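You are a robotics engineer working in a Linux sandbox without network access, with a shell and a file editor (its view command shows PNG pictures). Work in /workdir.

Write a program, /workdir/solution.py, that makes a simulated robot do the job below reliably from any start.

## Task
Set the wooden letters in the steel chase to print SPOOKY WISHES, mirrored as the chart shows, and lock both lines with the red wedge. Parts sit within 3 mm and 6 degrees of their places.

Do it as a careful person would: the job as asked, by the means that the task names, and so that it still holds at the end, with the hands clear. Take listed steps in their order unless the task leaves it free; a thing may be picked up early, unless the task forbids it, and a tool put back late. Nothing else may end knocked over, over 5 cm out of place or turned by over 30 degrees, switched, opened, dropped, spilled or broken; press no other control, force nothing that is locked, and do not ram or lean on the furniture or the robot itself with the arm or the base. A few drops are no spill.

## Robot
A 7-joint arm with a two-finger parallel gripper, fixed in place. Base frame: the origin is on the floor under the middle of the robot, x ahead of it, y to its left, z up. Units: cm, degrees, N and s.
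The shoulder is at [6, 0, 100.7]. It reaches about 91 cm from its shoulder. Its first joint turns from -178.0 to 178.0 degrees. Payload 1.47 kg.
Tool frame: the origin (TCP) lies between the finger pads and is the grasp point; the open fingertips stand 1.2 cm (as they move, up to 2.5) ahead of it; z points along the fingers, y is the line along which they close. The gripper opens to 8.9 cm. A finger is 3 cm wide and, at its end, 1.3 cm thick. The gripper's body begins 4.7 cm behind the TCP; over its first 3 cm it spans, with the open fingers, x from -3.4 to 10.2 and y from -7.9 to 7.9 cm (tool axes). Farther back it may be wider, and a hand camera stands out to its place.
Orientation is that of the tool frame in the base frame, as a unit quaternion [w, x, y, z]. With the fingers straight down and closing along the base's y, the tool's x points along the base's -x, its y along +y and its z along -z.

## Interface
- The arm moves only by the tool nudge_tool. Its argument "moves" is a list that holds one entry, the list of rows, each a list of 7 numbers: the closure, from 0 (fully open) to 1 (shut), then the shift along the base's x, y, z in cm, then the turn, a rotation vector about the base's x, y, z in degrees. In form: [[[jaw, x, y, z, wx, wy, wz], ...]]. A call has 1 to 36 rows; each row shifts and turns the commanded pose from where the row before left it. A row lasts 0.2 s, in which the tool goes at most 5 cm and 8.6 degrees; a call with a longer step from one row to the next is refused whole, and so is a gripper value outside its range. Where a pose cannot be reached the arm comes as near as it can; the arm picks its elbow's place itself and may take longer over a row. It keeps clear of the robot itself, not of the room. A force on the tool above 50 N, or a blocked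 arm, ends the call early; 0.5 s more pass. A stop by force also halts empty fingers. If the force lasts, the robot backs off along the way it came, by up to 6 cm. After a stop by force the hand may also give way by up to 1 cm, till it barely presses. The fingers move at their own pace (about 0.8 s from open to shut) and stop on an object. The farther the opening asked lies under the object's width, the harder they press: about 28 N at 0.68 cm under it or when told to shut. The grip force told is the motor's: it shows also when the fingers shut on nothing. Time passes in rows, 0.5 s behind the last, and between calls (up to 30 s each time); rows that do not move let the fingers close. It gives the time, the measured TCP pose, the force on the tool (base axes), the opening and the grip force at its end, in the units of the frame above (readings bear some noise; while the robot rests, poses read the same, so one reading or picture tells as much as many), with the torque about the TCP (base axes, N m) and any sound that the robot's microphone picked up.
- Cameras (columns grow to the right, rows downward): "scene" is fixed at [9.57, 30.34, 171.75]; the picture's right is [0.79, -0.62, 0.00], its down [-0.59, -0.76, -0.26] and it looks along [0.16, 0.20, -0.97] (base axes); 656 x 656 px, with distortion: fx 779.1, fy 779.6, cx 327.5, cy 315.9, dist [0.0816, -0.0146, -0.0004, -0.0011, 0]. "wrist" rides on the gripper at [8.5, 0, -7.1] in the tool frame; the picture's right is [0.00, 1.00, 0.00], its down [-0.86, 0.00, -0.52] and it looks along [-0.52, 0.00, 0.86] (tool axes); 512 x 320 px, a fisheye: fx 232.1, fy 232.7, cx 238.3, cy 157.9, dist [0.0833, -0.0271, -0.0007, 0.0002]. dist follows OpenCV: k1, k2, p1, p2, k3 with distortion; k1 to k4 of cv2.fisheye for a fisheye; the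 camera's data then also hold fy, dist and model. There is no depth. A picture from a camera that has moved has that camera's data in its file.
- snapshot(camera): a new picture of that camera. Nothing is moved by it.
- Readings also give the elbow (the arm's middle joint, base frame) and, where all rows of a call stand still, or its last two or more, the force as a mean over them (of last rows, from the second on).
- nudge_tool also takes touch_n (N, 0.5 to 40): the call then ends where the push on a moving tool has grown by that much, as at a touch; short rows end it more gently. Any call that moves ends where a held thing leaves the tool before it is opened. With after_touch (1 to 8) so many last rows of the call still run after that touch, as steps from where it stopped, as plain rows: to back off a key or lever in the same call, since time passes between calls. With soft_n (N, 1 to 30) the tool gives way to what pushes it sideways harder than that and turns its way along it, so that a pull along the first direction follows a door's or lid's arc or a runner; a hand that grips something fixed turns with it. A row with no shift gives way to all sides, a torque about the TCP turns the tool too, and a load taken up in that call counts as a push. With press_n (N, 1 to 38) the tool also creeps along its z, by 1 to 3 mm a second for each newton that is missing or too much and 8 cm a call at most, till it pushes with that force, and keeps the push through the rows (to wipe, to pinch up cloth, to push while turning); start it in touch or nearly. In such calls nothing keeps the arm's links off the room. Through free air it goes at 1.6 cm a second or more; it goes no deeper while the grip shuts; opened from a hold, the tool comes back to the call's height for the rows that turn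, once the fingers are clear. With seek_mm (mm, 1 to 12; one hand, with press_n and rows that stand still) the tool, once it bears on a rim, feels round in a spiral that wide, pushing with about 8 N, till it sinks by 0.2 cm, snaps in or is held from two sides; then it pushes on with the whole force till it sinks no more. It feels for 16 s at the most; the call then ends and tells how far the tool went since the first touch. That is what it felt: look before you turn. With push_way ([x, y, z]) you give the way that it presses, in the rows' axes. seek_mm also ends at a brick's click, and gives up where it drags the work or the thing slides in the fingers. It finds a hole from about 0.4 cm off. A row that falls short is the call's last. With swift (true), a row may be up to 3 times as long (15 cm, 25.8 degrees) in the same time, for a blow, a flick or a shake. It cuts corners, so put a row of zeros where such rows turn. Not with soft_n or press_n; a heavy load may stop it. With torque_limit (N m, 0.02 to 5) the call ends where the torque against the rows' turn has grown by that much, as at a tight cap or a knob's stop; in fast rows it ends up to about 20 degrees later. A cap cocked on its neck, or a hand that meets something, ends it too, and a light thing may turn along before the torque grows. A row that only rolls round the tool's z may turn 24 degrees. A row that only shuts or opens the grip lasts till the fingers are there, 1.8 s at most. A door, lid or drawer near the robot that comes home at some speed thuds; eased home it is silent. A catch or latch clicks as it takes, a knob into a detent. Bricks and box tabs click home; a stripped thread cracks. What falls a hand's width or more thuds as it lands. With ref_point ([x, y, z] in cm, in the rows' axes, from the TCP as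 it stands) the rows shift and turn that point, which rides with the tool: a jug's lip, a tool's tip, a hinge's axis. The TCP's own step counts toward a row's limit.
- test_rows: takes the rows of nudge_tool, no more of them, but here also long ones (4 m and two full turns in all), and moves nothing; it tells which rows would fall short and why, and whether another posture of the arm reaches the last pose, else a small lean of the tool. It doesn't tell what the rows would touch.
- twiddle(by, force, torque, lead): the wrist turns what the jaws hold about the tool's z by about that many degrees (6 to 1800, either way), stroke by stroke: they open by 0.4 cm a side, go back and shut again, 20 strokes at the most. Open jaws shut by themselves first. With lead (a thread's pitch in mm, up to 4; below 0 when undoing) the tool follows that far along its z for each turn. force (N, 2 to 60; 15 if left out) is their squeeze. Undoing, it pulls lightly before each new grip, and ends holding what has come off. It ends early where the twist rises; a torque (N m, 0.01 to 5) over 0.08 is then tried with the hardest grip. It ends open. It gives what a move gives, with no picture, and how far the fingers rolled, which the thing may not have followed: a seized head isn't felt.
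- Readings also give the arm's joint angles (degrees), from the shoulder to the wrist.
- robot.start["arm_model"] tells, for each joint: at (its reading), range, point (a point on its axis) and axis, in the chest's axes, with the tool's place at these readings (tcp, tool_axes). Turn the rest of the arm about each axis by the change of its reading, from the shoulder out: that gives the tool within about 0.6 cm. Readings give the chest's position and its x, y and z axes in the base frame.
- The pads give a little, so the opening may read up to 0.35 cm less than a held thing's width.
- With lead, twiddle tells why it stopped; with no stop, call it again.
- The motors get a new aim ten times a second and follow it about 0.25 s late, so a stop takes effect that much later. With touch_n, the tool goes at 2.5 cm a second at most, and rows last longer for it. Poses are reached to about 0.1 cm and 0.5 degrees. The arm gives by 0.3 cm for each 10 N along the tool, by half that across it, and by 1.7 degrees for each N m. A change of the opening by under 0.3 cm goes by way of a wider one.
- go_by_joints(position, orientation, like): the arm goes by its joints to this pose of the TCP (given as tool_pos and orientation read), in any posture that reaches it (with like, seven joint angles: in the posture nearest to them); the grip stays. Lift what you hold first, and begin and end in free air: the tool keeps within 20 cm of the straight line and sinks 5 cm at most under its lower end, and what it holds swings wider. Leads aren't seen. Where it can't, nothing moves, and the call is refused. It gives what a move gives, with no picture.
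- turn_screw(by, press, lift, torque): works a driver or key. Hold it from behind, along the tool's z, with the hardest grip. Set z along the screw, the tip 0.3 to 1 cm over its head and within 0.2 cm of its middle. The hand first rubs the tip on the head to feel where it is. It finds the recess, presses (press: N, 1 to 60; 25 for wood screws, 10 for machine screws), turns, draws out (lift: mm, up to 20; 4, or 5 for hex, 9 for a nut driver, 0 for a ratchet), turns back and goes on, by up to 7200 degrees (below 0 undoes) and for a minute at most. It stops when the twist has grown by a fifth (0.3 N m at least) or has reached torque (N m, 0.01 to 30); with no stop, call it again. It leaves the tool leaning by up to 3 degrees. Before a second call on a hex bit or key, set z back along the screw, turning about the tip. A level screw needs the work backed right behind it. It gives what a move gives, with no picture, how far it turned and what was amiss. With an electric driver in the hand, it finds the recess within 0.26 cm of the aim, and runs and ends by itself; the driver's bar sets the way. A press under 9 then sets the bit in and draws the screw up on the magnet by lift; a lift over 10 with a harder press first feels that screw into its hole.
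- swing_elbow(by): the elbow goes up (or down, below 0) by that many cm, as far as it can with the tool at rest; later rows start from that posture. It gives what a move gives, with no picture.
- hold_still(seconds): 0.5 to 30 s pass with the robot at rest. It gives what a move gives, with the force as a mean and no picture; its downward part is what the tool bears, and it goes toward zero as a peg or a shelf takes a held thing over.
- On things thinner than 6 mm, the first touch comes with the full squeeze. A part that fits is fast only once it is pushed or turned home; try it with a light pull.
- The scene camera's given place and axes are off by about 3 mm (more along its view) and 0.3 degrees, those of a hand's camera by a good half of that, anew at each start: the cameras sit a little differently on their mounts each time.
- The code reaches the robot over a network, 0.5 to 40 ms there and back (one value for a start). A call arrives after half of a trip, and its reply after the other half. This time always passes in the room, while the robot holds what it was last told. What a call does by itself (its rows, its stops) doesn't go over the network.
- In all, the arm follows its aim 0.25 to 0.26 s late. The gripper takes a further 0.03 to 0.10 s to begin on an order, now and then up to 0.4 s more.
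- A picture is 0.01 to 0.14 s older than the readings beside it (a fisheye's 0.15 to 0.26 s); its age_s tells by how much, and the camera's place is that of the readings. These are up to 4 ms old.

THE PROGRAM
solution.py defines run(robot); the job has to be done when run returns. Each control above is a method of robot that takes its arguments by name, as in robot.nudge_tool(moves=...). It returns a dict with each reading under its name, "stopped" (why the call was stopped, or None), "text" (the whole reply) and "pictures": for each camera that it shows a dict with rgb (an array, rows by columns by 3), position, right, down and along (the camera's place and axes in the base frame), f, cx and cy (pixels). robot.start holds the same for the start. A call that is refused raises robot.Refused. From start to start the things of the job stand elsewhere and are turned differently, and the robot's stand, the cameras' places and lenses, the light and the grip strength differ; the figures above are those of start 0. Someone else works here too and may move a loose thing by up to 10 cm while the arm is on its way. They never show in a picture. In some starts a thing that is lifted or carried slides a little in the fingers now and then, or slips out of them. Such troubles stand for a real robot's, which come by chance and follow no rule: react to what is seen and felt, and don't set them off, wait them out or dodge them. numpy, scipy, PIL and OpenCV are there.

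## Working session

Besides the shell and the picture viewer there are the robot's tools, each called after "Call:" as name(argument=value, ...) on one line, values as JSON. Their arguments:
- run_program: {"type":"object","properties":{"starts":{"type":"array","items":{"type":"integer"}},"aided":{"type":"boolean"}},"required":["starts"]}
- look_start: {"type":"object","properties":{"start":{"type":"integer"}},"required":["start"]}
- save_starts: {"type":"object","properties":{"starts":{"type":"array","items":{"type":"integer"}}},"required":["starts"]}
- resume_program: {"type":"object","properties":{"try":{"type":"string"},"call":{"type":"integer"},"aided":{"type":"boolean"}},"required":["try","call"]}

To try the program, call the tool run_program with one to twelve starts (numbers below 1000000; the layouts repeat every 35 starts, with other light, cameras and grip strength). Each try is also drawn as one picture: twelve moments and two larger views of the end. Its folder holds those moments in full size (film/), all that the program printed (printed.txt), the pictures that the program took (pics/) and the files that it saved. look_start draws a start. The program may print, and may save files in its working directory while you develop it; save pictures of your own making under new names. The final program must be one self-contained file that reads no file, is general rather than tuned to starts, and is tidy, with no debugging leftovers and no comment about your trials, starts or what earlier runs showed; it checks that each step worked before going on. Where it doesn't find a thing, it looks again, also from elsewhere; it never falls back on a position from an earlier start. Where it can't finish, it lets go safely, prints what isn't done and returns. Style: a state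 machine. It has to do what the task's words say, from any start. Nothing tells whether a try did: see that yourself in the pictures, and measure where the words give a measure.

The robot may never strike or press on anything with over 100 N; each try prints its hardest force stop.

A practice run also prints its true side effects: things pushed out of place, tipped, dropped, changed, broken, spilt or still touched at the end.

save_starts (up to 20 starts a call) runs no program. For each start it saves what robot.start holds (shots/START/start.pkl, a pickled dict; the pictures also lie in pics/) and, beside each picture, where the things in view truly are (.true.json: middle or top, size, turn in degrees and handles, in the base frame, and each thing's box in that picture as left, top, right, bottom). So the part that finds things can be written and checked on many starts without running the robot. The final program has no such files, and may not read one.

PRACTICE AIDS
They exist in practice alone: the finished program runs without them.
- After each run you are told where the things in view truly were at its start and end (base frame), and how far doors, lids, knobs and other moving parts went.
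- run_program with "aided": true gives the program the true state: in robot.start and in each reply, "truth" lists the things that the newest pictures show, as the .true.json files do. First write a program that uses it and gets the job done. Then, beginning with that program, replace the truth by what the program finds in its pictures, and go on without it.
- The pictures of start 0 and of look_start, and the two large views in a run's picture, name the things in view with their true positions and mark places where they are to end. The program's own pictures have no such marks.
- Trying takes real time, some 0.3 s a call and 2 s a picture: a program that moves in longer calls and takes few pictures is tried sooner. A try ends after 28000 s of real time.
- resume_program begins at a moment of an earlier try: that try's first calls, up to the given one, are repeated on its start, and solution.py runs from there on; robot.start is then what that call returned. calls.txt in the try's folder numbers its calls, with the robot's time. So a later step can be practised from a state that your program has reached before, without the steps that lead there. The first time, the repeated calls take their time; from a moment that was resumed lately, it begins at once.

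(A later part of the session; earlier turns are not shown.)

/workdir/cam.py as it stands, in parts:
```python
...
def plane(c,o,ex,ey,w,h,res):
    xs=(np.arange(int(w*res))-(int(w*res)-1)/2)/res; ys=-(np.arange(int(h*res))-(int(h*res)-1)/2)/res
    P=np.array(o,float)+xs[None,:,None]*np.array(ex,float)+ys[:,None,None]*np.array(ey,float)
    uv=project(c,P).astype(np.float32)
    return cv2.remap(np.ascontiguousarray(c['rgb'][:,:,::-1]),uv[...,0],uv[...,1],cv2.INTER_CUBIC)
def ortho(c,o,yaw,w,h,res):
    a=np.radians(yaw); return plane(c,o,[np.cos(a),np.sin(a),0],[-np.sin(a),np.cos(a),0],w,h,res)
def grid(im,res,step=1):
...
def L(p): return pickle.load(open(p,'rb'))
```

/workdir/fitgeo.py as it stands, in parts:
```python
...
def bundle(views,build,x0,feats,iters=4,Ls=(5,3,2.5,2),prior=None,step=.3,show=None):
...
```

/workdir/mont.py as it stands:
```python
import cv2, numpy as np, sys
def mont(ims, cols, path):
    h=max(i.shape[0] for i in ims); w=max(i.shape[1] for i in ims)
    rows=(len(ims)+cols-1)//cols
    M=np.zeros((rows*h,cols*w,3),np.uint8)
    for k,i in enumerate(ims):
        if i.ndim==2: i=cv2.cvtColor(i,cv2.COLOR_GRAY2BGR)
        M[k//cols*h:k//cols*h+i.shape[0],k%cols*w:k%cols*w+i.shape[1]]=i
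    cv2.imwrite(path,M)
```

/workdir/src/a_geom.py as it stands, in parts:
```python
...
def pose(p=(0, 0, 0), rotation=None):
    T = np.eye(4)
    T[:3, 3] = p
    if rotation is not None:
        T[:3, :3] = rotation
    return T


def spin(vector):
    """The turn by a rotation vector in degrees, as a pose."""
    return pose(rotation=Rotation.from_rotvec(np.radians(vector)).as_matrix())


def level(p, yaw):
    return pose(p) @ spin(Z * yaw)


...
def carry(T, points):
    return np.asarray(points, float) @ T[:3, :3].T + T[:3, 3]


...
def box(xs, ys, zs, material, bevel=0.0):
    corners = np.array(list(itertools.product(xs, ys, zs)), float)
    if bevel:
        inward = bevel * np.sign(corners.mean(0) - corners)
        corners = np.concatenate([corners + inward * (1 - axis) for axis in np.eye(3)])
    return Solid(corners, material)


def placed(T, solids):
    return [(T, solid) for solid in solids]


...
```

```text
start 20: the program ran to its end; ended at 16 s after 14 calls; force stops 0; side effects: none; picture: runs/010_start20/film.png
truly, at the start (base frame, cm): letter s block middle [53.3, 38.4, 76.2], turned 118.0 degrees; letter p block middle [32.9, 36.4, 76.2], turned -86.0 degrees; letter o block middle [42.1, 52.0, 76.2], turned 138.0 degrees; letter o block middle [27.3, 63.4, 76.2], turned 155.0 degrees; letter k block middle [42.0, 36.5, 76.2], turned 38.0 degrees; letter y block middle [35.9, 58.3, 76.2], turned -173.0 degrees; letter w block middle [37.4, 47.1, 76.2], turned -31.0 degrees; letter i block middle [49.0, 47.3, 76.2], turned 1.0 degrees; letter s block middle [38.7, 40.9, 76.2], turned 16.0 degrees; letter h block middle [43.5, 44.2, 76.2], turned -27.0 degrees; letter e block middle [27.8, 49.7, 76.2], turned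 -90.0 degrees; letter s block middle [20.6, 49.0, 76.2], turned 106.0 degrees; locking wedge middle [41.3, 23.0, 75.8], turned 81.0 degrees; type chart middle [15.0, 76.0, 83.1], turned -25.0 degrees; pen pot middle [48.4, 60.5, 79.9], turned 135.0 degrees
truly, at the end (base frame, cm): letter s block middle [53.3, 38.4, 76.2], turned 118.0 degrees; letter p block middle [32.9, 36.4, 76.2], turned -86.0 degrees; letter o block middle [42.1, 52.0, 76.2], turned 138.0 degrees; letter o block middle [27.3, 63.4, 76.2], turned 155.0 degrees; letter k block middle [42.0, 36.5, 76.2], turned 38.0 degrees; letter y block middle [35.9, 58.3, 76.2], turned -173.0 degrees; letter w block middle [37.4, 47.1, 76.2], turned -31.0 degrees; letter i block middle [49.0, 47.3, 76.2], turned 1.0 degrees; letter s block middle [38.7, 40.9, 76.2], turned 16.0 degrees; letter h block middle [43.5, 44.2, 76.2], turned -27.0 degrees; letter e block middle [27.8, 49.7, 76.2], turned -90.0 degrees; letter s block middle [20.6, 49.0, 76.2], turned 106.0 degrees; locking wedge middle [41.3, 23.0, 75.8], turned 81.0 degrees; type chart middle [15.0, 76.0, 83.1], turned -25.0 degrees; pen pot middle [48.4, 60.5, 79.9], turned 135.0 degrees; mounted word stamp middle [38.7, 85.9, 76.1], turned 177.0 degrees
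truly, parts that move: swing lid turns from 0 (shut) to 80 (open) degrees: 0 at the start, 0 to 0 on the way, 0 at the end; desk lamp switch slides from 0 (shut) to 2 (open) mm: -0 at the start, -0 to -0 on the way, -0 at the end
[76.7, -3.0, 3.5, 112.1, 0.2, 70.9, -99.9] [6.42, 3.9, 130.31]
mat 28.500003814697266 53.0 23.334524154663086 60.10407638549805 135.0
go uvz [ 13.59 -16.33  25.88] err [ 0.01 -0.03 -0.12] yaw 45.1 F [ 1.1 -0.2 -0.8] M [ 0.01 -0.01 -0.01] op 8.9 0.0  1.8 [] 
go uvz [  9.04 -11.06  25.12] err [-0.08  0.07  0.  ] yaw -22.7 F [0.4 0.6 0.7] M [-0.01 -0.01 -0.01] op 8.9 0.2  4.1 [] 
s0 uvz [ 4.62 -6.04 24.18] err [-0.03 -0.1  -0.05] yaw -90.1 F [ 0.6 -0.1 -1.3] M [-0.01 -0.01  0.01] op 8.9 0.1  7.0 [] 
[85.6, 11.9, 0.0, 104.3, -19.1, 48.0, 51.6]
s1 uvz [18.67 -5.94 24.1 ] err [ 0.01  0.   -0.13] yaw -90.0 F [0.3 0.4 0.3] M [0.02 0.02 0.01] op 8.9 0.0  9.0 [] 
[76.7, -2.9, -4.6, 123.3, -15.4, 40.5, 37.2]
s2 uvz [32.45 -5.92 24.09] err [-0.2   0.02 -0.14] yaw -90.0 F [-0.1 -0.9  0.7] M [ 0.04  0.02 -0.01] op 8.9 0.1  10.9 [] 
[74.7, -12.1, -18.8, 133.1, -12.7, 37.1, 19.3]
t0 uvz [34.42 -8.97 19.08] err [-0.23  0.13 -0.36] yaw -90.1 F [-0.1  0.1  0.1] M [-0.01  0.01  0.04] op 8.9 0.0  12.4 [] 
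[73.9, -11.1, -20.7, 137.3, -9.1, 38.5, 14.5]
t1 uvz [18.59 -9.24 19.31] err [-0.06 -0.15 -0.13] yaw -90.1 F [-0.1 -0.  -0.3] M [ 0.02  0.01 -0.03] op 8.9 0.0  14.4 [] 
[80.2, -1.6, -7.3, 127.2, -10.4, 41.5, 35.0]
t2 uvz [ 2.77 -9.11 18.96] err [ 0.12 -0.01 -0.48] yaw -90.1 F [ 0.1 -0.3 -0.1] M [ 0.02 -0.05  0.  ] op 8.9 0.2  16.4 [] 
[91.5, 15.7, -4.1, 105.1, -11.7, 48.6, 49.7]

start 22: the program ran to its end; ended at 16 s after 14 calls; force stops 0; side effects: none; picture: runs/010_start22/film.png
truly, at the start (base frame, cm): letter s block middle [49.7, 51.3, 76.2], turned -167.0 degrees; letter p block middle [25.3, 57.9, 76.2], turned -159.0 degrees; letter o block middle [36.8, 69.3, 76.2], turned 25.0 degrees; letter o block middle [32.4, 41.2, 76.2], turned -29.0 degrees; letter k block middle [28.0, 48.7, 76.2], turned 100.0 degrees; letter y block middle [30.3, 71.5, 76.2], turned 154.0 degrees; letter w block middle [32.7, 54.1, 76.2], turned 70.0 degrees; letter i block middle [23.7, 51.4, 76.2], turned -101.0 degrees; letter s block middle [31.8, 60.9, 76.2], turned 138.0 degrees; letter h block middle [15.2, 58.2, 76.2], turned 105.0 degrees; letter e block middle [23.8, 67.8, 76.2], turned 69.0 degrees; letter s block middle [37.3, 45.3, 76.2], turned 156.0 degrees; locking wedge middle [41.4, 43.5, 77.4], turned -45.0 degrees
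truly, at the end (base frame, cm): letter s block middle [49.7, 51.3, 76.2], turned -167.0 degrees; letter p block middle [25.3, 57.9, 76.2], turned -159.0 degrees; letter o block middle [36.8, 69.3, 76.2], turned 25.0 degrees; letter o block middle [32.4, 41.2, 76.2], turned -29.0 degrees; letter k block middle [28.0, 48.7, 76.2], turned 100.0 degrees; letter y block middle [30.3, 71.5, 76.2], turned 154.0 degrees; letter w block middle [32.7, 54.1, 76.2], turned 70.0 degrees; letter i block middle [23.7, 51.4, 76.2], turned -101.0 degrees; letter s block middle [31.8, 60.9, 76.2], turned 138.0 degrees; letter h block middle [15.2, 58.2, 76.2], turned 105.0 degrees; letter e block middle [23.8, 67.8, 76.2], turned 69.0 degrees; letter s block middle [37.3, 45.3, 76.2], turned 156.0 degrees; locking wedge middle [41.4, 43.5, 77.4], turned -45.0 degrees; type chart middle [10.2, 86.3, 83.1], turned -20.0 degrees; pen pot middle [44.9, 71.1, 79.9], turned 135.0 degrees; mounted word stamp middle [35.2, 96.5, 76.1], turned 177.0 degrees
truly, parts that move: swing lid turns from 0 (shut) to 80 (open) degrees: 0 at the start, 0 to 0 on the way, 0 at the end; desk lamp switch slides from 0 (shut) to 2 (open) mm: -0 at the start, -0 to -0 on the way, -0 at the end
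[98.3, 6.2, 1.6, 88.5, -0.2, 85.3, -80.0] [4.62, 8.25, 129.34]
mat 25.250003814697266 63.25 23.33452033996582 59.39696502685547 135.0
go uvz [ -1.13 -24.88  26.12] err [0.23 0.09 0.12] yaw 45.0 F [1.2 0.4 0.1] M [-0.02 -0.01  0.  ] op 8.88 0.0  1.3 [] 
go uvz [ -3.03 -12.95  25.14] err [0.1  0.03 0.02] yaw -22.6 F [ 0.4 -0.1 -0.3] M [-0.02  0.01  0.02] op 8.88 0.0  3.8 [] 
s0 uvz [-5.01 -1.02 24.27] err [-0.11 -0.03  0.04] yaw -89.8 F [ 0.1 -0.1 -0.3] M [0.02 0.02 0.02] op 8.88 0.1  6.7 [] 
[105.4, 35.1, -23.2, 72.9, -2.0, 57.9, 43.7]
s1 uvz [ 9.04 -1.14 24.3 ] err [-0.06 -0.15  0.07] yaw -89.7 F [0.5 0.2 0.6] M [-0.01 -0.01  0.  ] op 8.88 0.2  8.7 [] 
[102.2, 15.7, -26.1, 101.5, -6.9, 46.0, 36.9]
s2 uvz [23.26 -1.1  24.19] err [ 0.15 -0.1  -0.04] yaw -89.7 F [ 0.  -0.3  0.2] M [ 0.01  0.01 -0.03] op 8.88 0.0  10.7 [] 
[94.3, 2.4, -29.8, 117.6, -9.5, 40.0, 25.7]
t0 uvz [25.19 -3.99 19.43] err [ 0.08  0.16 -0.01] yaw -89.8 F [-0.8 -0.6 -1. ] M [-0.01 -0.    0.  ] op 8.88 0.0  12.3 [] 
[92.4, 2.3, -29.5, 123.0, -5.6, 40.7, 21.7]
t1 uvz [ 9.09 -4.12 19.53] err [-0.01  0.03  0.09] yaw -90.1 F [-0.6 -0.7  0.2] M [0. 0. 0.] op 8.88 0.1  14.3 [] 
[103.6, 16.6, -26.6, 105.6, -1.4, 46.9, 34.6]
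t2 uvz [-6.88 -4.33 19.5 ] err [ 0.01 -0.19  0.06] yaw -90.0 F [0.7 0.4 0. ] M [ 0.   -0.01 -0.02] op 8.88 0.0  16.3 [] 
[105.2, 38.3, -20.2, 72.5, 2.0, 60.4, 44.3]

start 25: the program ran to its end; ended at 16 s after 14 calls; force stops 0; side effects: none; picture: runs/010_start25/film.png
truly, at the start (base frame, cm): letter s block middle [43.7, 45.3, 76.2], turned 21.0 degrees; letter p block middle [36.8, 63.2, 76.2], turned 172.0 degrees; letter o block middle [36.1, 55.6, 76.2], turned -21.0 degrees; letter o block middle [40.2, 51.3, 76.2], turned -8.0 degrees; letter k block middle [40.2, 34.6, 76.2], turned -159.0 degrees; letter y block middle [51.0, 48.1, 76.2], turned -61.0 degrees; letter w block middle [38.1, 40.7, 76.2], turned -28.0 degrees; letter i block middle [43.7, 30.0, 76.2], turned 65.0 degrees; letter s block middle [40.5, 60.1, 76.2], turned -172.0 degrees; letter h block middle [47.1, 58.4, 76.2], turned 147.0 degrees; letter e block middle [36.4, 47.0, 76.2], turned -73.0 degrees; letter s block middle [28.5, 54.5, 76.2], turned 115.0 degrees; locking wedge middle [45.6, 40.5, 77.0], turned -38.0 degrees
truly, at the end (base frame, cm): letter s block middle [43.7, 45.3, 76.2], turned 21.0 degrees; letter p block middle [36.8, 63.2, 76.2], turned 172.0 degrees; letter o block middle [36.1, 55.6, 76.2], turned -21.0 degrees; letter o block middle [40.2, 51.3, 76.2], turned -8.0 degrees; letter k block middle [40.2, 34.6, 76.2], turned -159.0 degrees; letter y block middle [51.0, 48.1, 76.2], turned -61.0 degrees; letter w block middle [38.1, 40.7, 76.2], turned -28.0 degrees; letter i block middle [43.7, 30.0, 76.2], turned 65.0 degrees; letter s block middle [40.5, 60.1, 76.2], turned -172.0 degrees; letter h block middle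 [47.1, 58.4, 76.2], turned 147.0 degrees; letter e block middle [36.4, 47.0, 76.2], turned -73.0 degrees; letter s block middle [28.5, 54.5, 76.2], turned 115.0 degrees; locking wedge middle [45.6, 40.5, 77.0], turned -38.0 degrees; pen pot middle [52.0, 64.0, 79.9], turned 135.0 degrees; desk lamp middle [71.0, 63.2, 97.8], turned 135.0 degrees; desk lamp switch middle [62.6, 61.4, 77.2], slid to -0.0 (shut 0.0, open 0.2)
truly, parts that move: desk lamp switch slides from 0 (shut) to 2 (open) mm: -0 at the start, -0 to -0 on the way, -0 at the end; swing lid turns from 0 (shut) to 80 (open) degrees: 0 at the start, 0 to 0 on the way, 0 at the end
[48.7, -23.4, 0.9, 127.5, 0.4, 75.9, -130.6] [1.38, -5.25, 129.42]
mat 32.5 56.5 24.041629791259766 60.81117630004883 135.0
go uvz [ 37.1  -18.05  25.98] err [-0.23  0.34 -0.02] yaw 45.0 F [-0.8 -0.1  0.6] M [-0.03 -0.    0.02] op 8.87 0.1  1.6 [] 
go uvz [35.11 -9.48 25.16] err [-0.06  0.03  0.04] yaw -22.3 F [-0.1 -0.1  0.5] M [-0.01  0.01 -0.02] op 8.87 0.0  3.9 [] 
s0 uvz [33.04 -0.52 24.22] err [ 0.03  0.12 -0.01] yaw -90.0 F [ 1.1 -0.1  0. ] M [-0.02  0.02  0.01] op 8.87 0.1  6.8 [] 
[39.1, -1.6, 14.4, 122.4, -4.6, 37.5, 11.5]
s1 uvz [18.94 -0.62 24.24] err [-0.06  0.02  0.01] yaw -89.9 F [ 0.4 -0.2  0.9] M [-0.04 -0.   -0.03] op 8.87 0.1  8.8 [] 
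[47.7, 6.4, 22.3, 112.6, -17.0, 42.5, 35.0]
s2 uvz [ 4.94 -0.61 23.93] err [-0.07  0.03 -0.3 ] yaw -89.9 F [-0.3  0.1 -0.7] M [-0.01 -0.01  0.02] op 8.87 0.2  10.8 [] 
[61.3, 21.5, 25.0, 93.1, -28.7, 52.7, 53.2]
t0 uvz [ 3.05 -3.95 19.56] err [ 0.05 -0.15  0.12] yaw -90.1 F [-0.   0.3  0.2] M [0.01 0.   0.  ] op 8.87 0.0  12.4 [] 
[62.4, 24.5, 26.4, 94.5, -25.6, 54.2, 54.1]
t1 uvz [18.96 -3.75 19.37] err [-0.05  0.04 -0.07] yaw -90.1 F [-0.2  0.1 -0.1] M [-0.    0.03  0.05] op 8.87 0.0  14.4 [] 
[45.6, 7.5, 25.0, 117.0, -14.1, 43.2, 34.2]
t2 uvz [34.92 -3.69 19.26] err [-0.09  0.1  -0.18] yaw -90.1 F [-0.1 -0.2  0.6] M [-0.02 -0.02 -0.02] op 8.87 0.0  16.3 [] 
[34.3, -1.1, 17.2, 127.2, -2.4, 38.8, 8.2]

start 26: the program ran to its end; ended at 16 s after 14 calls; force stops 0; side effects: none; picture: runs/010_start26/film.png
truly, at the start (base frame, cm): letter s block middle [40.0, 37.6, 76.2], turned 77.0 degrees; letter p block middle [60.3, 34.2, 76.2], turned 80.0 degrees; letter o block middle [54.3, 39.9, 76.2], turned -159.0 degrees; letter o block middle [44.7, 32.0, 76.2], turned -101.0 degrees; letter k block middle [36.1, 47.8, 76.2], turned -21.0 degrees; letter y block middle [37.1, 42.2, 76.2], turned 111.0 degrees; letter w block middle [48.2, 38.8, 76.2], turned -51.0 degrees; letter i block middle [53.7, 48.3, 76.2], turned -82.0 degrees; letter s block middle [40.0, 52.8, 76.2], turned -100.0 degrees; letter h block middle [44.4, 45.0, 76.2], turned 49.0 degrees; letter e block middle [48.4, 24.4, 76.2], turned -104.0 degrees; letter s block middle [46.6, 54.1, 76.2], turned 47.0 degrees; locking wedge middle [55.8, 22.6, 77.0], turned -38.0 degrees; type chart middle [34.4, 70.7, 83.1], turned -41.0 degrees
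truly, at the end (base frame, cm): letter s block middle [40.0, 37.6, 76.2], turned 77.0 degrees; letter p block middle [60.3, 34.2, 76.2], turned 80.0 degrees; letter o block middle [54.3, 39.9, 76.2], turned -159.0 degrees; letter o block middle [44.7, 32.0, 76.2], turned -101.0 degrees; letter k block middle [36.1, 47.8, 76.2], turned -21.0 degrees; letter y block middle [37.1, 42.2, 76.2], turned 111.0 degrees; letter w block middle [48.2, 38.8, 76.2], turned -51.0 degrees; letter i block middle [53.7, 48.3, 76.2], turned -82.0 degrees; letter s block middle [40.0, 52.8, 76.2], turned -100.0 degrees; letter h block middle [44.4, 45.0, 76.2], turned 49.0 degrees; letter e block middle [48.4, 24.4, 76.2], turned -104.0 degrees; letter s block middle [46.6, 54.1, 76.2], turned 47.0 degrees; locking wedge middle [55.8, 22.6, 77.0], turned -38.0 degrees; type chart middle [34.4, 70.7, 83.1], turned -41.0 degrees; pen pot middle [59.0, 56.9, 79.9], turned 135.0 degrees; mounted word stamp middle [49.3, 82.3, 76.1], turned 177.0 degrees
truly, parts that move: swing lid turns from 0 (shut) to 80 (open) degrees: 0 at the start, 0 to 0 on the way, 0 at the end; desk lamp switch slides from 0 (shut) to 2 (open) mm: -0 at the start, -0 to -0 on the way, -0 at the end
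[72.2, -4.0, 3.2, 114.8, 0.2, 69.2, -104.7] [6.9, 2.96, 130.18]
mat 39.000003814697266 49.49999237060547 23.33452033996582 60.10407257080078 135.0
go uvz [ 17.21 -14.82  25.86] err [ 0.08 -0.02 -0.14] yaw 44.9 F [ 0.  -0.4 -1.1] M [ 0.01  0.01 -0.03] op 8.88 0.2  1.5 [] 
go uvz [15.88 -8.03 25.32] err [ 0.04 -0.14  0.2 ] yaw -22.7 F [-0.6  0.1 -0.1] M [ 0.   -0.01 -0.04] op 8.88 0.0  3.8 [] 
s0 uvz [14.47 -1.12 24.36] err [-0.08 -0.13  0.13] yaw -89.7 F [1.1 0.  0.9] M [-0.01 -0.02  0.01] op 8.88 0.2  6.7 [] 
[74.5, 8.8, -0.7, 108.8, -14.8, 44.1, 37.6]
s1 uvz [28.26 -0.95 24.14] err [-0.29  0.04 -0.09] yaw -89.7 F [-0.1 -0.1 -0.8] M [ 0.03 -0.01  0.03] op 8.88 0.0  8.6 [] 
[65.0, -0.4, -5.8, 120.9, -8.5, 38.6, 19.7]
s2 uvz [42.2  -0.91 24.2 ] err [-0.35  0.09 -0.03] yaw -89.7 F [ 0.4 -0.4 -0.3] M [-0.01 -0.01 -0.02] op 8.88 0.1  10.6 [] 
[56.6, -3.3, -13.9, 124.0, 0.2, 37.4, -2.7]
t0 uvz [44.47 -4.15 19.62] err [-0.08 -0.01  0.18] yaw -89.7 F [ 0.1  0.1 -0.5] M [-0.01  0.02  0.03] op 8.88 0.1  12.1 [] 
[54.8, -2.3, -14.9, 128.1, 0.9, 39.2, -6.1]
t1 uvz [28.37 -4.29 19.29] err [-0.18 -0.14 -0.15] yaw -89.7 F [0.1 0.8 0.2] M [ 0.04 -0.02  0.03] op 8.88 0.0  14.0 [] 
[62.7, 0.2, -3.3, 125.6, -6.0, 39.9, 18.3]
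t2 uvz [12.62 -4.57 19.46] err [ 0.07 -0.43  0.02] yaw -89.7 F [-0.   0.4 -0.9] M [-0.02  0.02  0.  ] op 8.88 0.1  16.0 [] 
[71.7, 11.1, 5.1, 111.0, -12.5, 45.8, 39.1]

start 29: the program ran to its end; ended at 18 s after 15 calls; force stops 0; side effects: none; picture: runs/010_start29/film.png
truly, at the start (base frame, cm): letter s block middle [25.6, 33.1, 76.2], turned 76.0 degrees; letter p block middle [29.1, 44.1, 76.2], turned 8.0 degrees; letter o block middle [37.7, 44.0, 76.2], turned 61.0 degrees; letter o block middle [39.1, 48.9, 76.2], turned -127.0 degrees; letter k block middle [31.1, 51.2, 76.2], turned -21.0 degrees; letter y block middle [33.8, 56.3, 76.2], turned 112.0 degrees; letter w block middle [44.1, 38.9, 76.2], turned 143.0 degrees; letter i block middle [25.4, 39.9, 76.2], turned 142.0 degrees; letter s block middle [14.3, 47.0, 76.2], turned -69.0 degrees; letter h block middle [23.8, 48.1, 76.2], turned -84.0 degrees; letter e block middle [27.3, 55.8, 76.2], turned 1.0 degrees; letter s block middle [36.2, 37.0, 76.2], turned -68.0 degrees; locking wedge middle [33.2, 28.2, 77.0], turned 41.0 degrees
truly, at the end (base frame, cm): letter s block middle [25.6, 33.1, 76.2], turned 76.0 degrees; letter p block middle [29.1, 44.1, 76.2], turned 8.0 degrees; letter o block middle [37.7, 44.0, 76.2], turned 61.0 degrees; letter o block middle [39.1, 48.9, 76.2], turned -127.0 degrees; letter k block middle [31.1, 51.2, 76.2], turned -21.0 degrees; letter y block middle [33.8, 56.3, 76.2], turned 112.0 degrees; letter w block middle [44.1, 38.9, 76.2], turned 143.0 degrees; letter i block middle [25.4, 39.9, 76.2], turned 142.0 degrees; letter s block middle [14.3, 47.0, 76.2], turned -69.0 degrees; letter h block middle [23.8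, 48.1, 76.2], turned -84.0 degrees; letter e block middle [27.3, 55.8, 76.2], turned 1.0 degrees; letter s block middle [36.2, 37.0, 76.2], turned -68.0 degrees; locking wedge middle [33.2, 28.2, 77.0], turned 41.0 degrees; pen pot middle [41.4, 60.5, 79.9], turned 135.0 degrees; desk lamp middle [60.4, 59.7, 97.8], turned 135.0 degrees; desk lamp switch middle [52.0, 57.9, 77.2], slid to -0.0 (shut 0.0, open 0.2)
truly, parts that move: desk lamp switch slides from 0 (shut) to 2 (open) mm: -0 at the start, -0 to -0 on the way, -0 at the end; swing lid turns from 0 (shut) to 80 (open) degrees: 0 at the start, 0 to 0 on the way, 0 at the end
[95.6, -27.9, -63.4, 110.8, -24.9, 83.3, -141.7] [11.98, -11.26, 127.8]
time: 1.6
tool_pos: [47.27, 12.6, 106.02]
orientation: [0.0, 0.0, 1.0, 0.0]
ft_force: [-0.4, -0.4, 0.6]
wrist_torque: [0.0, -0.01, 0.02]
opening: 8.89
grasp_force: 0.0
joint angles: [58.7, -12.4, -37.4, 111.9, -7.6, 78.1, -156.4]
elbow: [7.57, -3.18, 130.14]
out of reach, approached as far as the arm can: row 1
chest position: [-0.09, 0.02, 100.76]
chest axes: [[1.0, 0.0, 0.0], [0.0, 1.0, 0.0], [0.0, 0.0, 1.0]]
mat 21.2500057220459 52.75 24.041629791259766 60.10407257080078 135.0
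go uvz [ 60.37 -16.28  25.93] err [-0.13 -0.27 -0.07] yaw 45.0 F [-0.8 -0.   0. ] M [-0.04  0.02  0.02] op 8.89 0.1  3.3 [] 
go uvz [ 43.87 -13.6   25.02] err [-0.23  0.03 -0.1 ] yaw -22.6 F [-0.2 -0.5  0.1] M [ 0.   -0.01 -0.01] op 8.89 0.1  5.7 [] 
s0 uvz [ 27.41 -11.31  24.02] err [-0.29 -0.06 -0.21] yaw -89.9 F [0.7 0.4 0.2] M [ 0.01  0.01 -0.03] op 8.89 0.0  8.6 [] 
[49.9, -19.8, 13.4, 140.0, -3.7, 38.4, 20.8]
s1 uvz [ 13.51 -11.2   24.14] err [-0.2   0.05 -0.09] yaw -89.9 F [-0.5  0.2 -0.6] M [ 0.04 -0.01 -0.01] op 8.89 0.1  10.5 [] 
[51.1, -6.9, 29.1, 126.0, -13.8, 42.7, 44.1]
s2 uvz [ -0.44 -10.95  24.03] err [-0.14  0.3  -0.2 ] yaw -89.9 F [-1.  -0.4  1.3] M [0.03 0.   0.01] op 8.89 0.0  12.5 [] 
[61.0, 15.0, 36.3, 102.5, -31.9, 54.8, 66.5]
t0 uvz [ -2.43 -14.2   19.2 ] err [-0.14  0.2  -0.24] yaw -89.8 F [ 0.1 -0.2 -0.6] M [ 0.01 -0.01  0.01] op 8.89 0.1  14.0 [] 
[64.9, 19.4, 34.8, 102.6, -28.0, 54.9, 67.2]
t1 uvz [ 13.61 -14.43  19.42] err [-0.09 -0.03 -0.02] yaw -89.8 F [0.5 1.3 0.2] M [-0.04  0.02  0.01] op 8.89 0.0  15.9 [] 
[49.9, -5.4, 31.3, 130.1, -8.7, 42.7, 42.1]
t2 uvz [ 29.81 -14.45  19.31] err [ 0.11 -0.06 -0.13] yaw -89.8 F [-1.   0.1 -0.9] M [-0.04  0.01 -0.01] op 8.89 0.2  17.9 [] 
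[45.7, -19.9, 15.2, 145.1, 1.9, 39.8, 14.3]

start 32: the program ran to its end; ended at 19 s after 15 calls; force stops 0; side effects: none; picture: runs/010_start32/film.png
truly, at the start (base frame, cm): letter s block middle [80.4, 9.3, 76.2], turned -175.0 degrees; letter p block middle [61.4, 15.1, 76.2], turned -107.0 degrees; letter o block middle [64.2, 8.1, 76.2], turned -156.0 degrees; letter o block middle [75.1, -15.2, 76.2], turned -131.0 degrees; letter k block middle [61.0, -6.5, 76.2], turned 85.0 degrees; letter y block middle [77.8, -4.0, 76.2], turned 34.0 degrees; letter w block middle [72.6, -8.1, 76.2], turned 19.0 degrees; letter i block middle [69.8, -17.4, 76.2], turned -134.0 degrees; letter s block middle [63.5, 2.9, 76.2], turned 83.0 degrees; letter h block middle [70.2, -1.0, 76.2], turned 93.0 degrees; letter e block middle [59.3, 7.9, 76.2], turned 160.0 degrees; letter s block middle [72.7, 8.5, 76.2], turned 125.0 degrees; locking wedge middle [65.0, -13.5, 77.4], turned -90.0 degrees
truly, at the end (base frame, cm): letter s block middle [80.4, 9.3, 76.2], turned -175.0 degrees; letter p block middle [61.4, 15.1, 76.2], turned -107.0 degrees; letter o block middle [64.2, 8.1, 76.2], turned -156.0 degrees; letter o block middle [75.1, -15.2, 76.2], turned -131.0 degrees; letter k block middle [61.0, -6.5, 76.2], turned 85.0 degrees; letter y block middle [77.8, -4.0, 76.2], turned 34.0 degrees; letter w block middle [72.6, -8.1, 76.2], turned 19.0 degrees; letter i block middle [69.8, -17.4, 76.2], turned -134.0 degrees; letter s block middle [63.5, 2.9, 76.2], turned 83.0 degrees; letter h block middle [70.2, -1.0, 76.2], turned 93.0 degrees; letter e block middle [59.3, 7.9, 76.2], turned 160.0 degrees; letter s block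 middle [72.7, 8.5, 76.2], turned 125.0 degrees; locking wedge middle [65.0, -13.5, 77.4], turned -90.0 degrees; type chart middle [77.7, 26.4, 83.1], turned -116.0 degrees; pen pot middle [87.0, 3.5, 79.9], turned 90.0 degrees; eraser middle [96.0, 6.0, 75.6], turned 110.0 degrees
truly, parts that move: swing lid turns from 0 (shut) to 80 (open) degrees: 0 at the start, 0 to 0 on the way, 0 at the end; desk lamp switch slides from 0 (shut) to 2 (open) mm: -0 at the start, -0 to -0 on the way, -0 at the end
[63.2, -33.8, -24.4, 124.9, -13.3, 86.5, -136.7] [2.26, -11.78, 127.71]
time: 1.2
tool_pos: [34.34, 15.75, 108.47]
orientation: [-0.001, 0.001, 1.0, 0.0]
ft_force: [-0.2, 0.3, 0.6]
wrist_torque: [0.0, 0.0, -0.01]
opening: 8.87
grasp_force: 0.0
joint angles: [52.9, -31.7, -17.4, 125.1, -9.1, 85.4, -141.3]
elbow: [0.62, -9.84, 128.41]
out of reach, approached as far as the arm can: row 1
chest position: [0.03, -0.02, 100.78]
chest axes: [[1.0, 0.0, 0.0], [0.0, 1.0, 0.0], [0.0, 0.0, 1.0]]
mat 67.5 0.5 37.0 23.0 90.0
go uvz [ 49.28 -22.99  26.03] err [ 0.16 -0.06  0.03] yaw 44.9 F [ 0.6 -0.8  0.4] M [ 0.01  0.02 -0.04] op 8.87 0.0  2.8 [] 
go uvz [ 59.48 -13.58  25.25] err [ 0.04 -0.08  0.13] yaw -45.2 F [0.2 0.2 1. ] M [0.01 0.01 0.02] op 8.87 0.2  5.7 [] 
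s0 uvz [69.69 -4.08 24.46] err [-0.08 -0.02  0.23] yaw -134.9 F [-0.2  0.4 -0.5] M [ 0.02  0.02 -0.02] op 8.87 0.1  9.2 [] 
[33.2, 6.3, -17.7, 112.7, -6.0, 40.3, 19.6]
s1 uvz [ 79.28 -13.92  24.28] err [-0.38  0.04  0.05] yaw -134.9 F [-0.   0.6  0.5] M [ 0.01 -0.01 -0.01] op 8.87 0.0  11.2 [] 
[23.6, 2.2, -23.0, 117.9, 1.1, 38.2, -0.2]
s2 uvz [ 89.5  -24.15  24.53] err [-0.06 -0.29  0.3 ] yaw -134.9 F [-0.8 -0.   0. ] M [0.02 0.02 0.  ] op 8.87 0.0  13.2 [] 
[12.5, 6.2, -28.6, 113.1, 13.5, 41.0, -24.3]
t0 uvz [ 88.76 -27.63  19.65] err [ 0.01 -0.13  0.21] yaw -134.8 F [-0.8  0.6 -0.6] M [ 0.01 -0.01  0.02] op 8.87 0.1  14.7 [] 
[10.6, 8.5, -29.4, 115.7, 12.7, 43.3, -26.4]
t1 uvz [ 77.12 -16.25  19.78] err [-0.32 -0.06  0.34] yaw -134.8 F [-0.1  1.1  0.9] M [-0.01 -0.01 -0.02] op 8.87 0.0  16.6 [] 
[21.9, 2.9, -21.3, 122.0, 1.3, 40.4, -0.4]
t2 uvz [66.22 -5.14 19.69] err [ 0.1  -0.27  0.25] yaw -134.8 F [-0.1  0.2 -0.3] M [-0.01 -0.05 -0.01] op 8.87 0.0  18.6 [] 
[36.7, 8.2, -19.0, 115.6, -2.9, 42.6, 19.9]
```

```bash
cd /workdir; python3 -c "
from cam import *
ims=[L(f'runs/010_start{s}/{n}.pkl')['rgb'][:,:,::-1] for s,n in zip([1,3,4,5,15,19,20,22,25,26,29,32],'t1 s1 t0 t0 t0 t1 t0 t1 t0 t0 t1 t2'.split())]
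mont(ims,3,'v/a.png')
"
```

```text
(no output)
```

View /workdir/v/a.png

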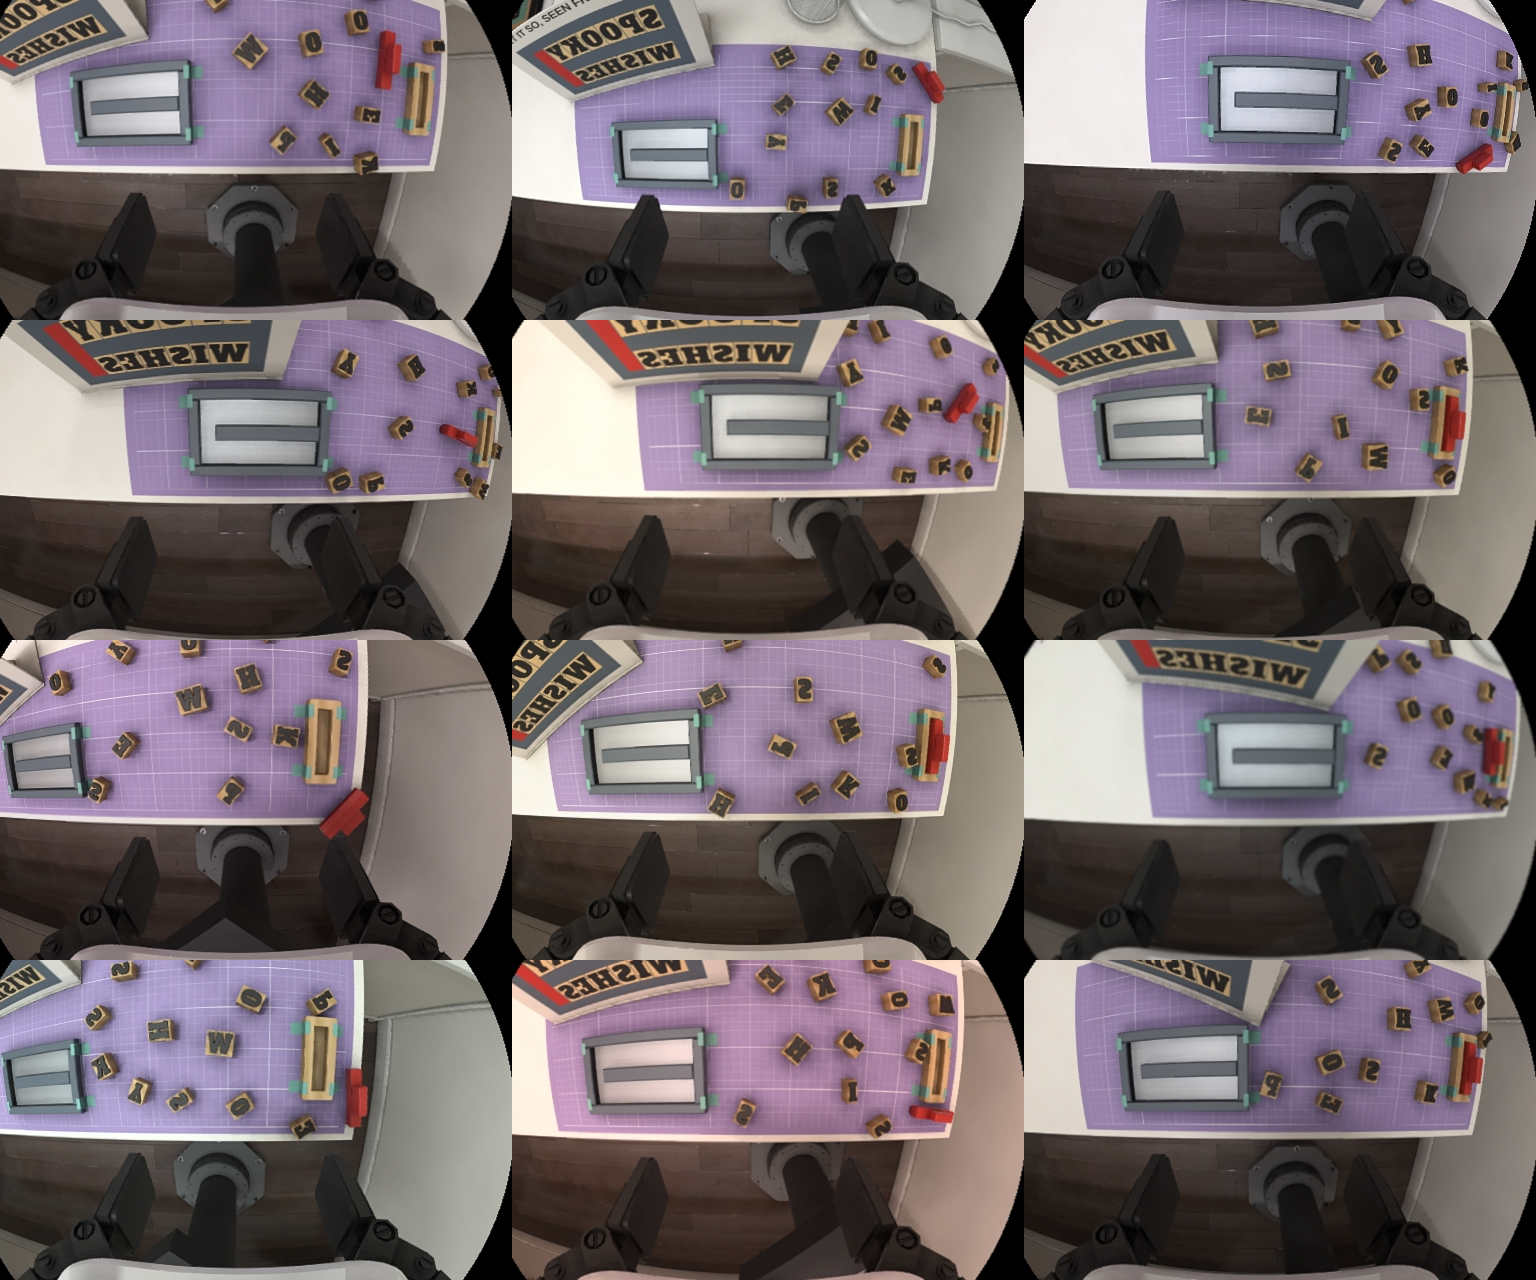

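```bash
cd /workdir; cat > t.py <<'EOF'
from cam import *
ims=[]
fs=[f'runs/010_start{s}/s1.pkl' for s in [1,3,4,5,19,20,25,26,29]]+['runs/008_start0/hov4.pkl','runs/008_start0/win.pkl','runs/004_start0/b1.pkl']
for f in fs:
    c=L(f); rgb=cv2.GaussianBlur(c['rgb'].astype(np.float32),(0,0),.7); lg=np.log(rgb+6)
    a=lg[...,0]-lg[...,1]; b=lg[...,2]-lg[...,1]
    m=(a+b>.24)&(b>.08)&(a<.45)&(rgb[...,1]>50)
    ma,mb=np.median(a[m]),np.median(b[m]); print(f,m.sum(),round(ma,2),round(mb,2),np.median(rgb[m],0))
    a=a-ma+.105; b=b-mb+.285
    im=np.full((360,380,3),255,np.uint8); k=np.random.permutation(a.size)
    x=np.clip((a.ravel()[k]+.5)*200,0,379).astype(int); y=np.clip((.6-b.ravel()[k])*220,0,359).astype(int)
    im[y,x]=c['rgb'].reshape(-1,3)[k][:,::-1]
    for g in np.arange(-.4,1.4,.2): cv2.line(im,(int((g+.5)*200),0),(int((g+.5)*200),8 if abs(g)>.01 else 360),(0,200,0))
    for g in np.arange(-1,.6,.2): cv2.line(im,(0,int((.6-g)*220)),(8 if abs(g)>.01 else 380,int((.6-g)*220)),(0,200,0))
    ims.append(im)
mont(ims,4,'v/a.png')
EOF
python3 t.py
```

```text
runs/010_start1/s1.pkl 34342 0.15 0.26 [154.5517  132.33096 174.12402]
runs/010_start3/s1.pkl 35595 0.12 0.27 [140.99591  124.234375 164.7319  ]
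runs/010_start4/s1.pkl 37462 0.13 0.3 [140.63972  122.265656 167.66841 ]
runs/010_start5/s1.pkl 35596 0.15 0.25 [154.6258  131.55145 170.90076]
runs/010_start19/s1.pkl 32190 0.15 0.22 [132.20728 112.9877  142.88074]
runs/010_start20/s1.pkl 36516 0.18 0.26 [146.65741 121.55854 158.96545]
runs/010_start25/s1.pkl 32004 0.11 0.26 [125.72841  111.451614 146.21828 ]
runs/010_start26/s1.pkl 35299 0.09 0.26 [136.69351 124.5397  163.05524]
runs/010_start29/s1.pkl 34179 0.27 0.23 [145.35548 109.91623 139.0648 ]
runs/008_start0/hov4.pkl 17995 0.13 0.23 [199.48787 173.9744  220.2266 ]
runs/008_start0/win.pkl 46342 0.14 0.24 [185.63565 161.79492 204.84628]
runs/004_start0/b1.pkl 55819 0.14 0.23 [197.81334 171.62587 216.88014]
```

View /workdir/v/a.png

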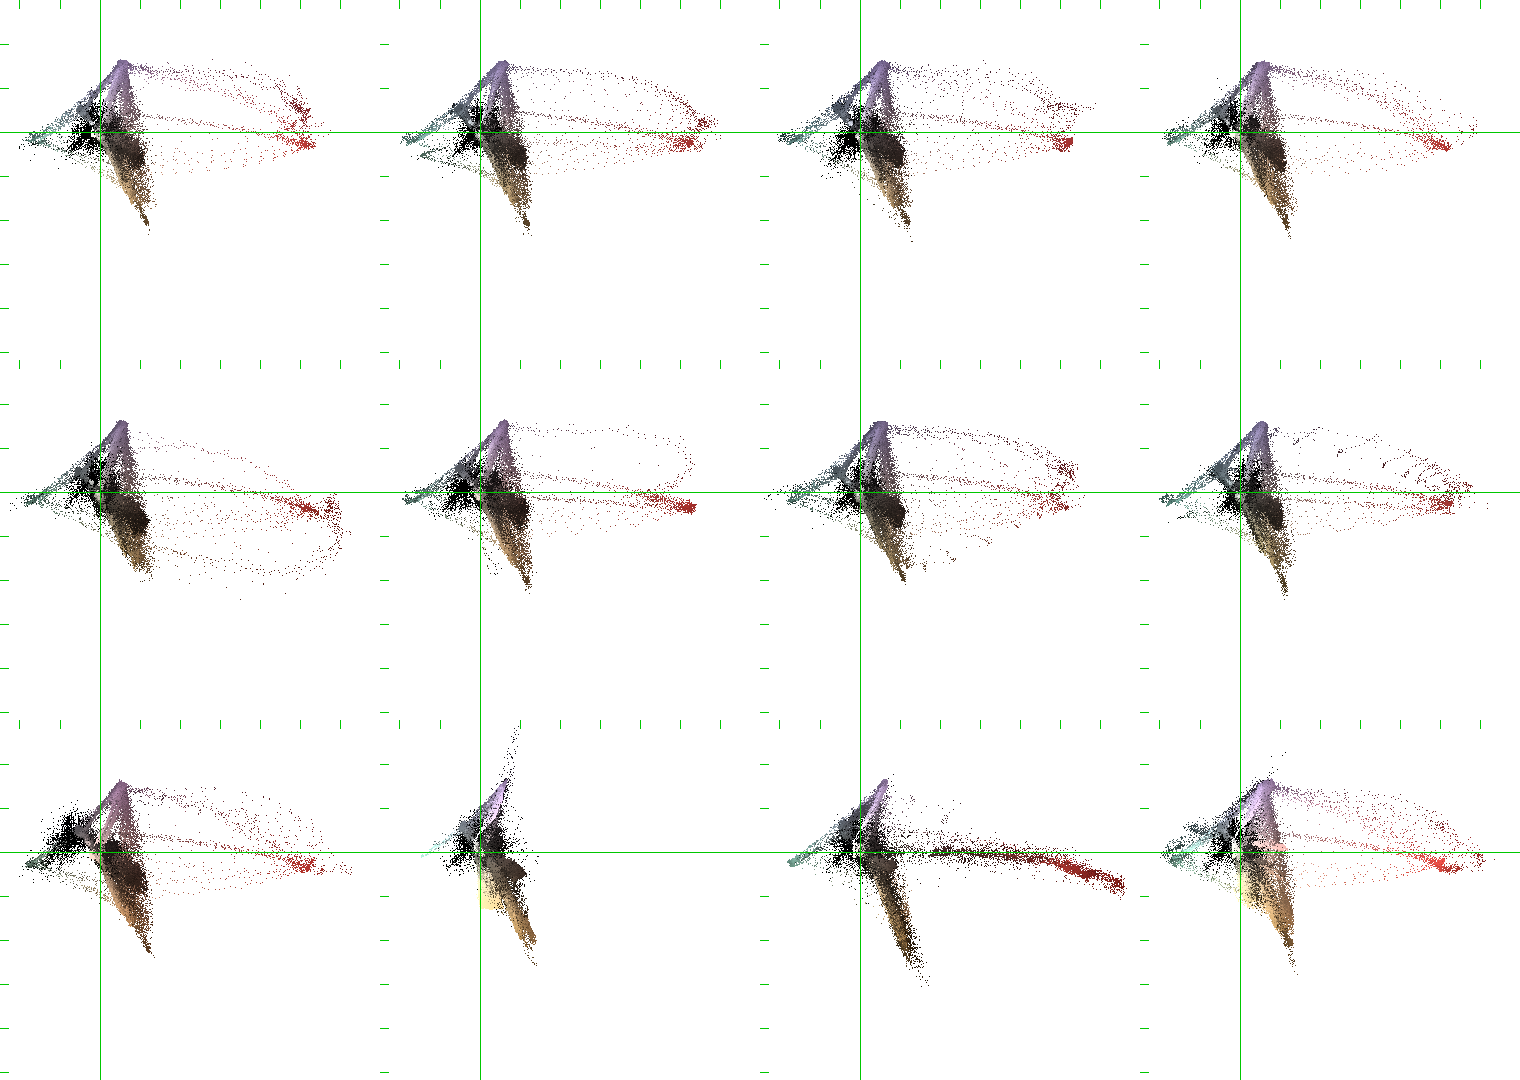

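```bash
cd /workdir; cat > t.py <<'EOF'
from fitgeo import *
from cam import *
K=level([20.7,79.4,75],-35)
r=lambda n:L('runs/%s.pkl'%n)
vs=[r(n) for n in ('004_start0/c1','004_start0/b1','004_start0/a0','004_start0/c2','008_start0/end2','008_start0/out4','008_start0/pre7','008_start0/held7','008_start0/end0','008_start0/held5')]
def build(x,vi):
    y0,lean,hw,s0,s1,dx,dyaw=x
    F=K@level([dx,0,0],dyaw)@pose([0,y0,0])@spin(X*(90-lean))
    return placed(F,[box((-13,13),(0,17.2),(-.2,0),'card'),box((-hw,hw),(s0,s1),(0,.01),'slate')])
x=bundle(vs,build,[-3.9,20,11,2,13.5,0,0],{('slate','card'):(.3,.5,.2)},step=.5,Ls=(14,10,6,3,2),prior=[1,5,2,2,2,1,2])
F=build(x,0)[0][0]
ims=[grid(plane(c,carry(F,[0,9,0]),F[:3,0],F[:3,1],30,22,25),25,1) for c in (vs[0],r('004_start0/s1'))]
c=r('006_start0/hold0'); H=level([15.82,66.70,75],-45)@pose([39.5,1.8,0])
ims+=[grid(ortho(c,carry(H,[0,0,z]),45,15,11,50),50,1) for z in (0,1.5)]
mont(ims,2,'v/a.png')
def build(x,vi):
    a,b,h,dx,dy=x
    return placed(H@pose([dx,dy,0]),[box((-a,a),(-b,b),(0,h),'wood')])
vs=[r(n) for n in ('006_start0/hold0','004_start0/w1','004_start0/w2','004_start0/b1','004_start0/b2','007_start0/pre','006_start0/wl2','006_start0/wl4','006_start0/wl3')]
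bundle(vs,build,[1.75,5,1.4,0,0],{('wood',''):(-1,0,1)},Ls=(8,6,3,2))
EOF
python3 t.py
```

```text
601 0.414 [-3.644 21.291 10.681  1.4   14.443  0.149 -0.056]
501 0.614 [ 1.789  4.967  1.533 -0.009 -0.146]
```

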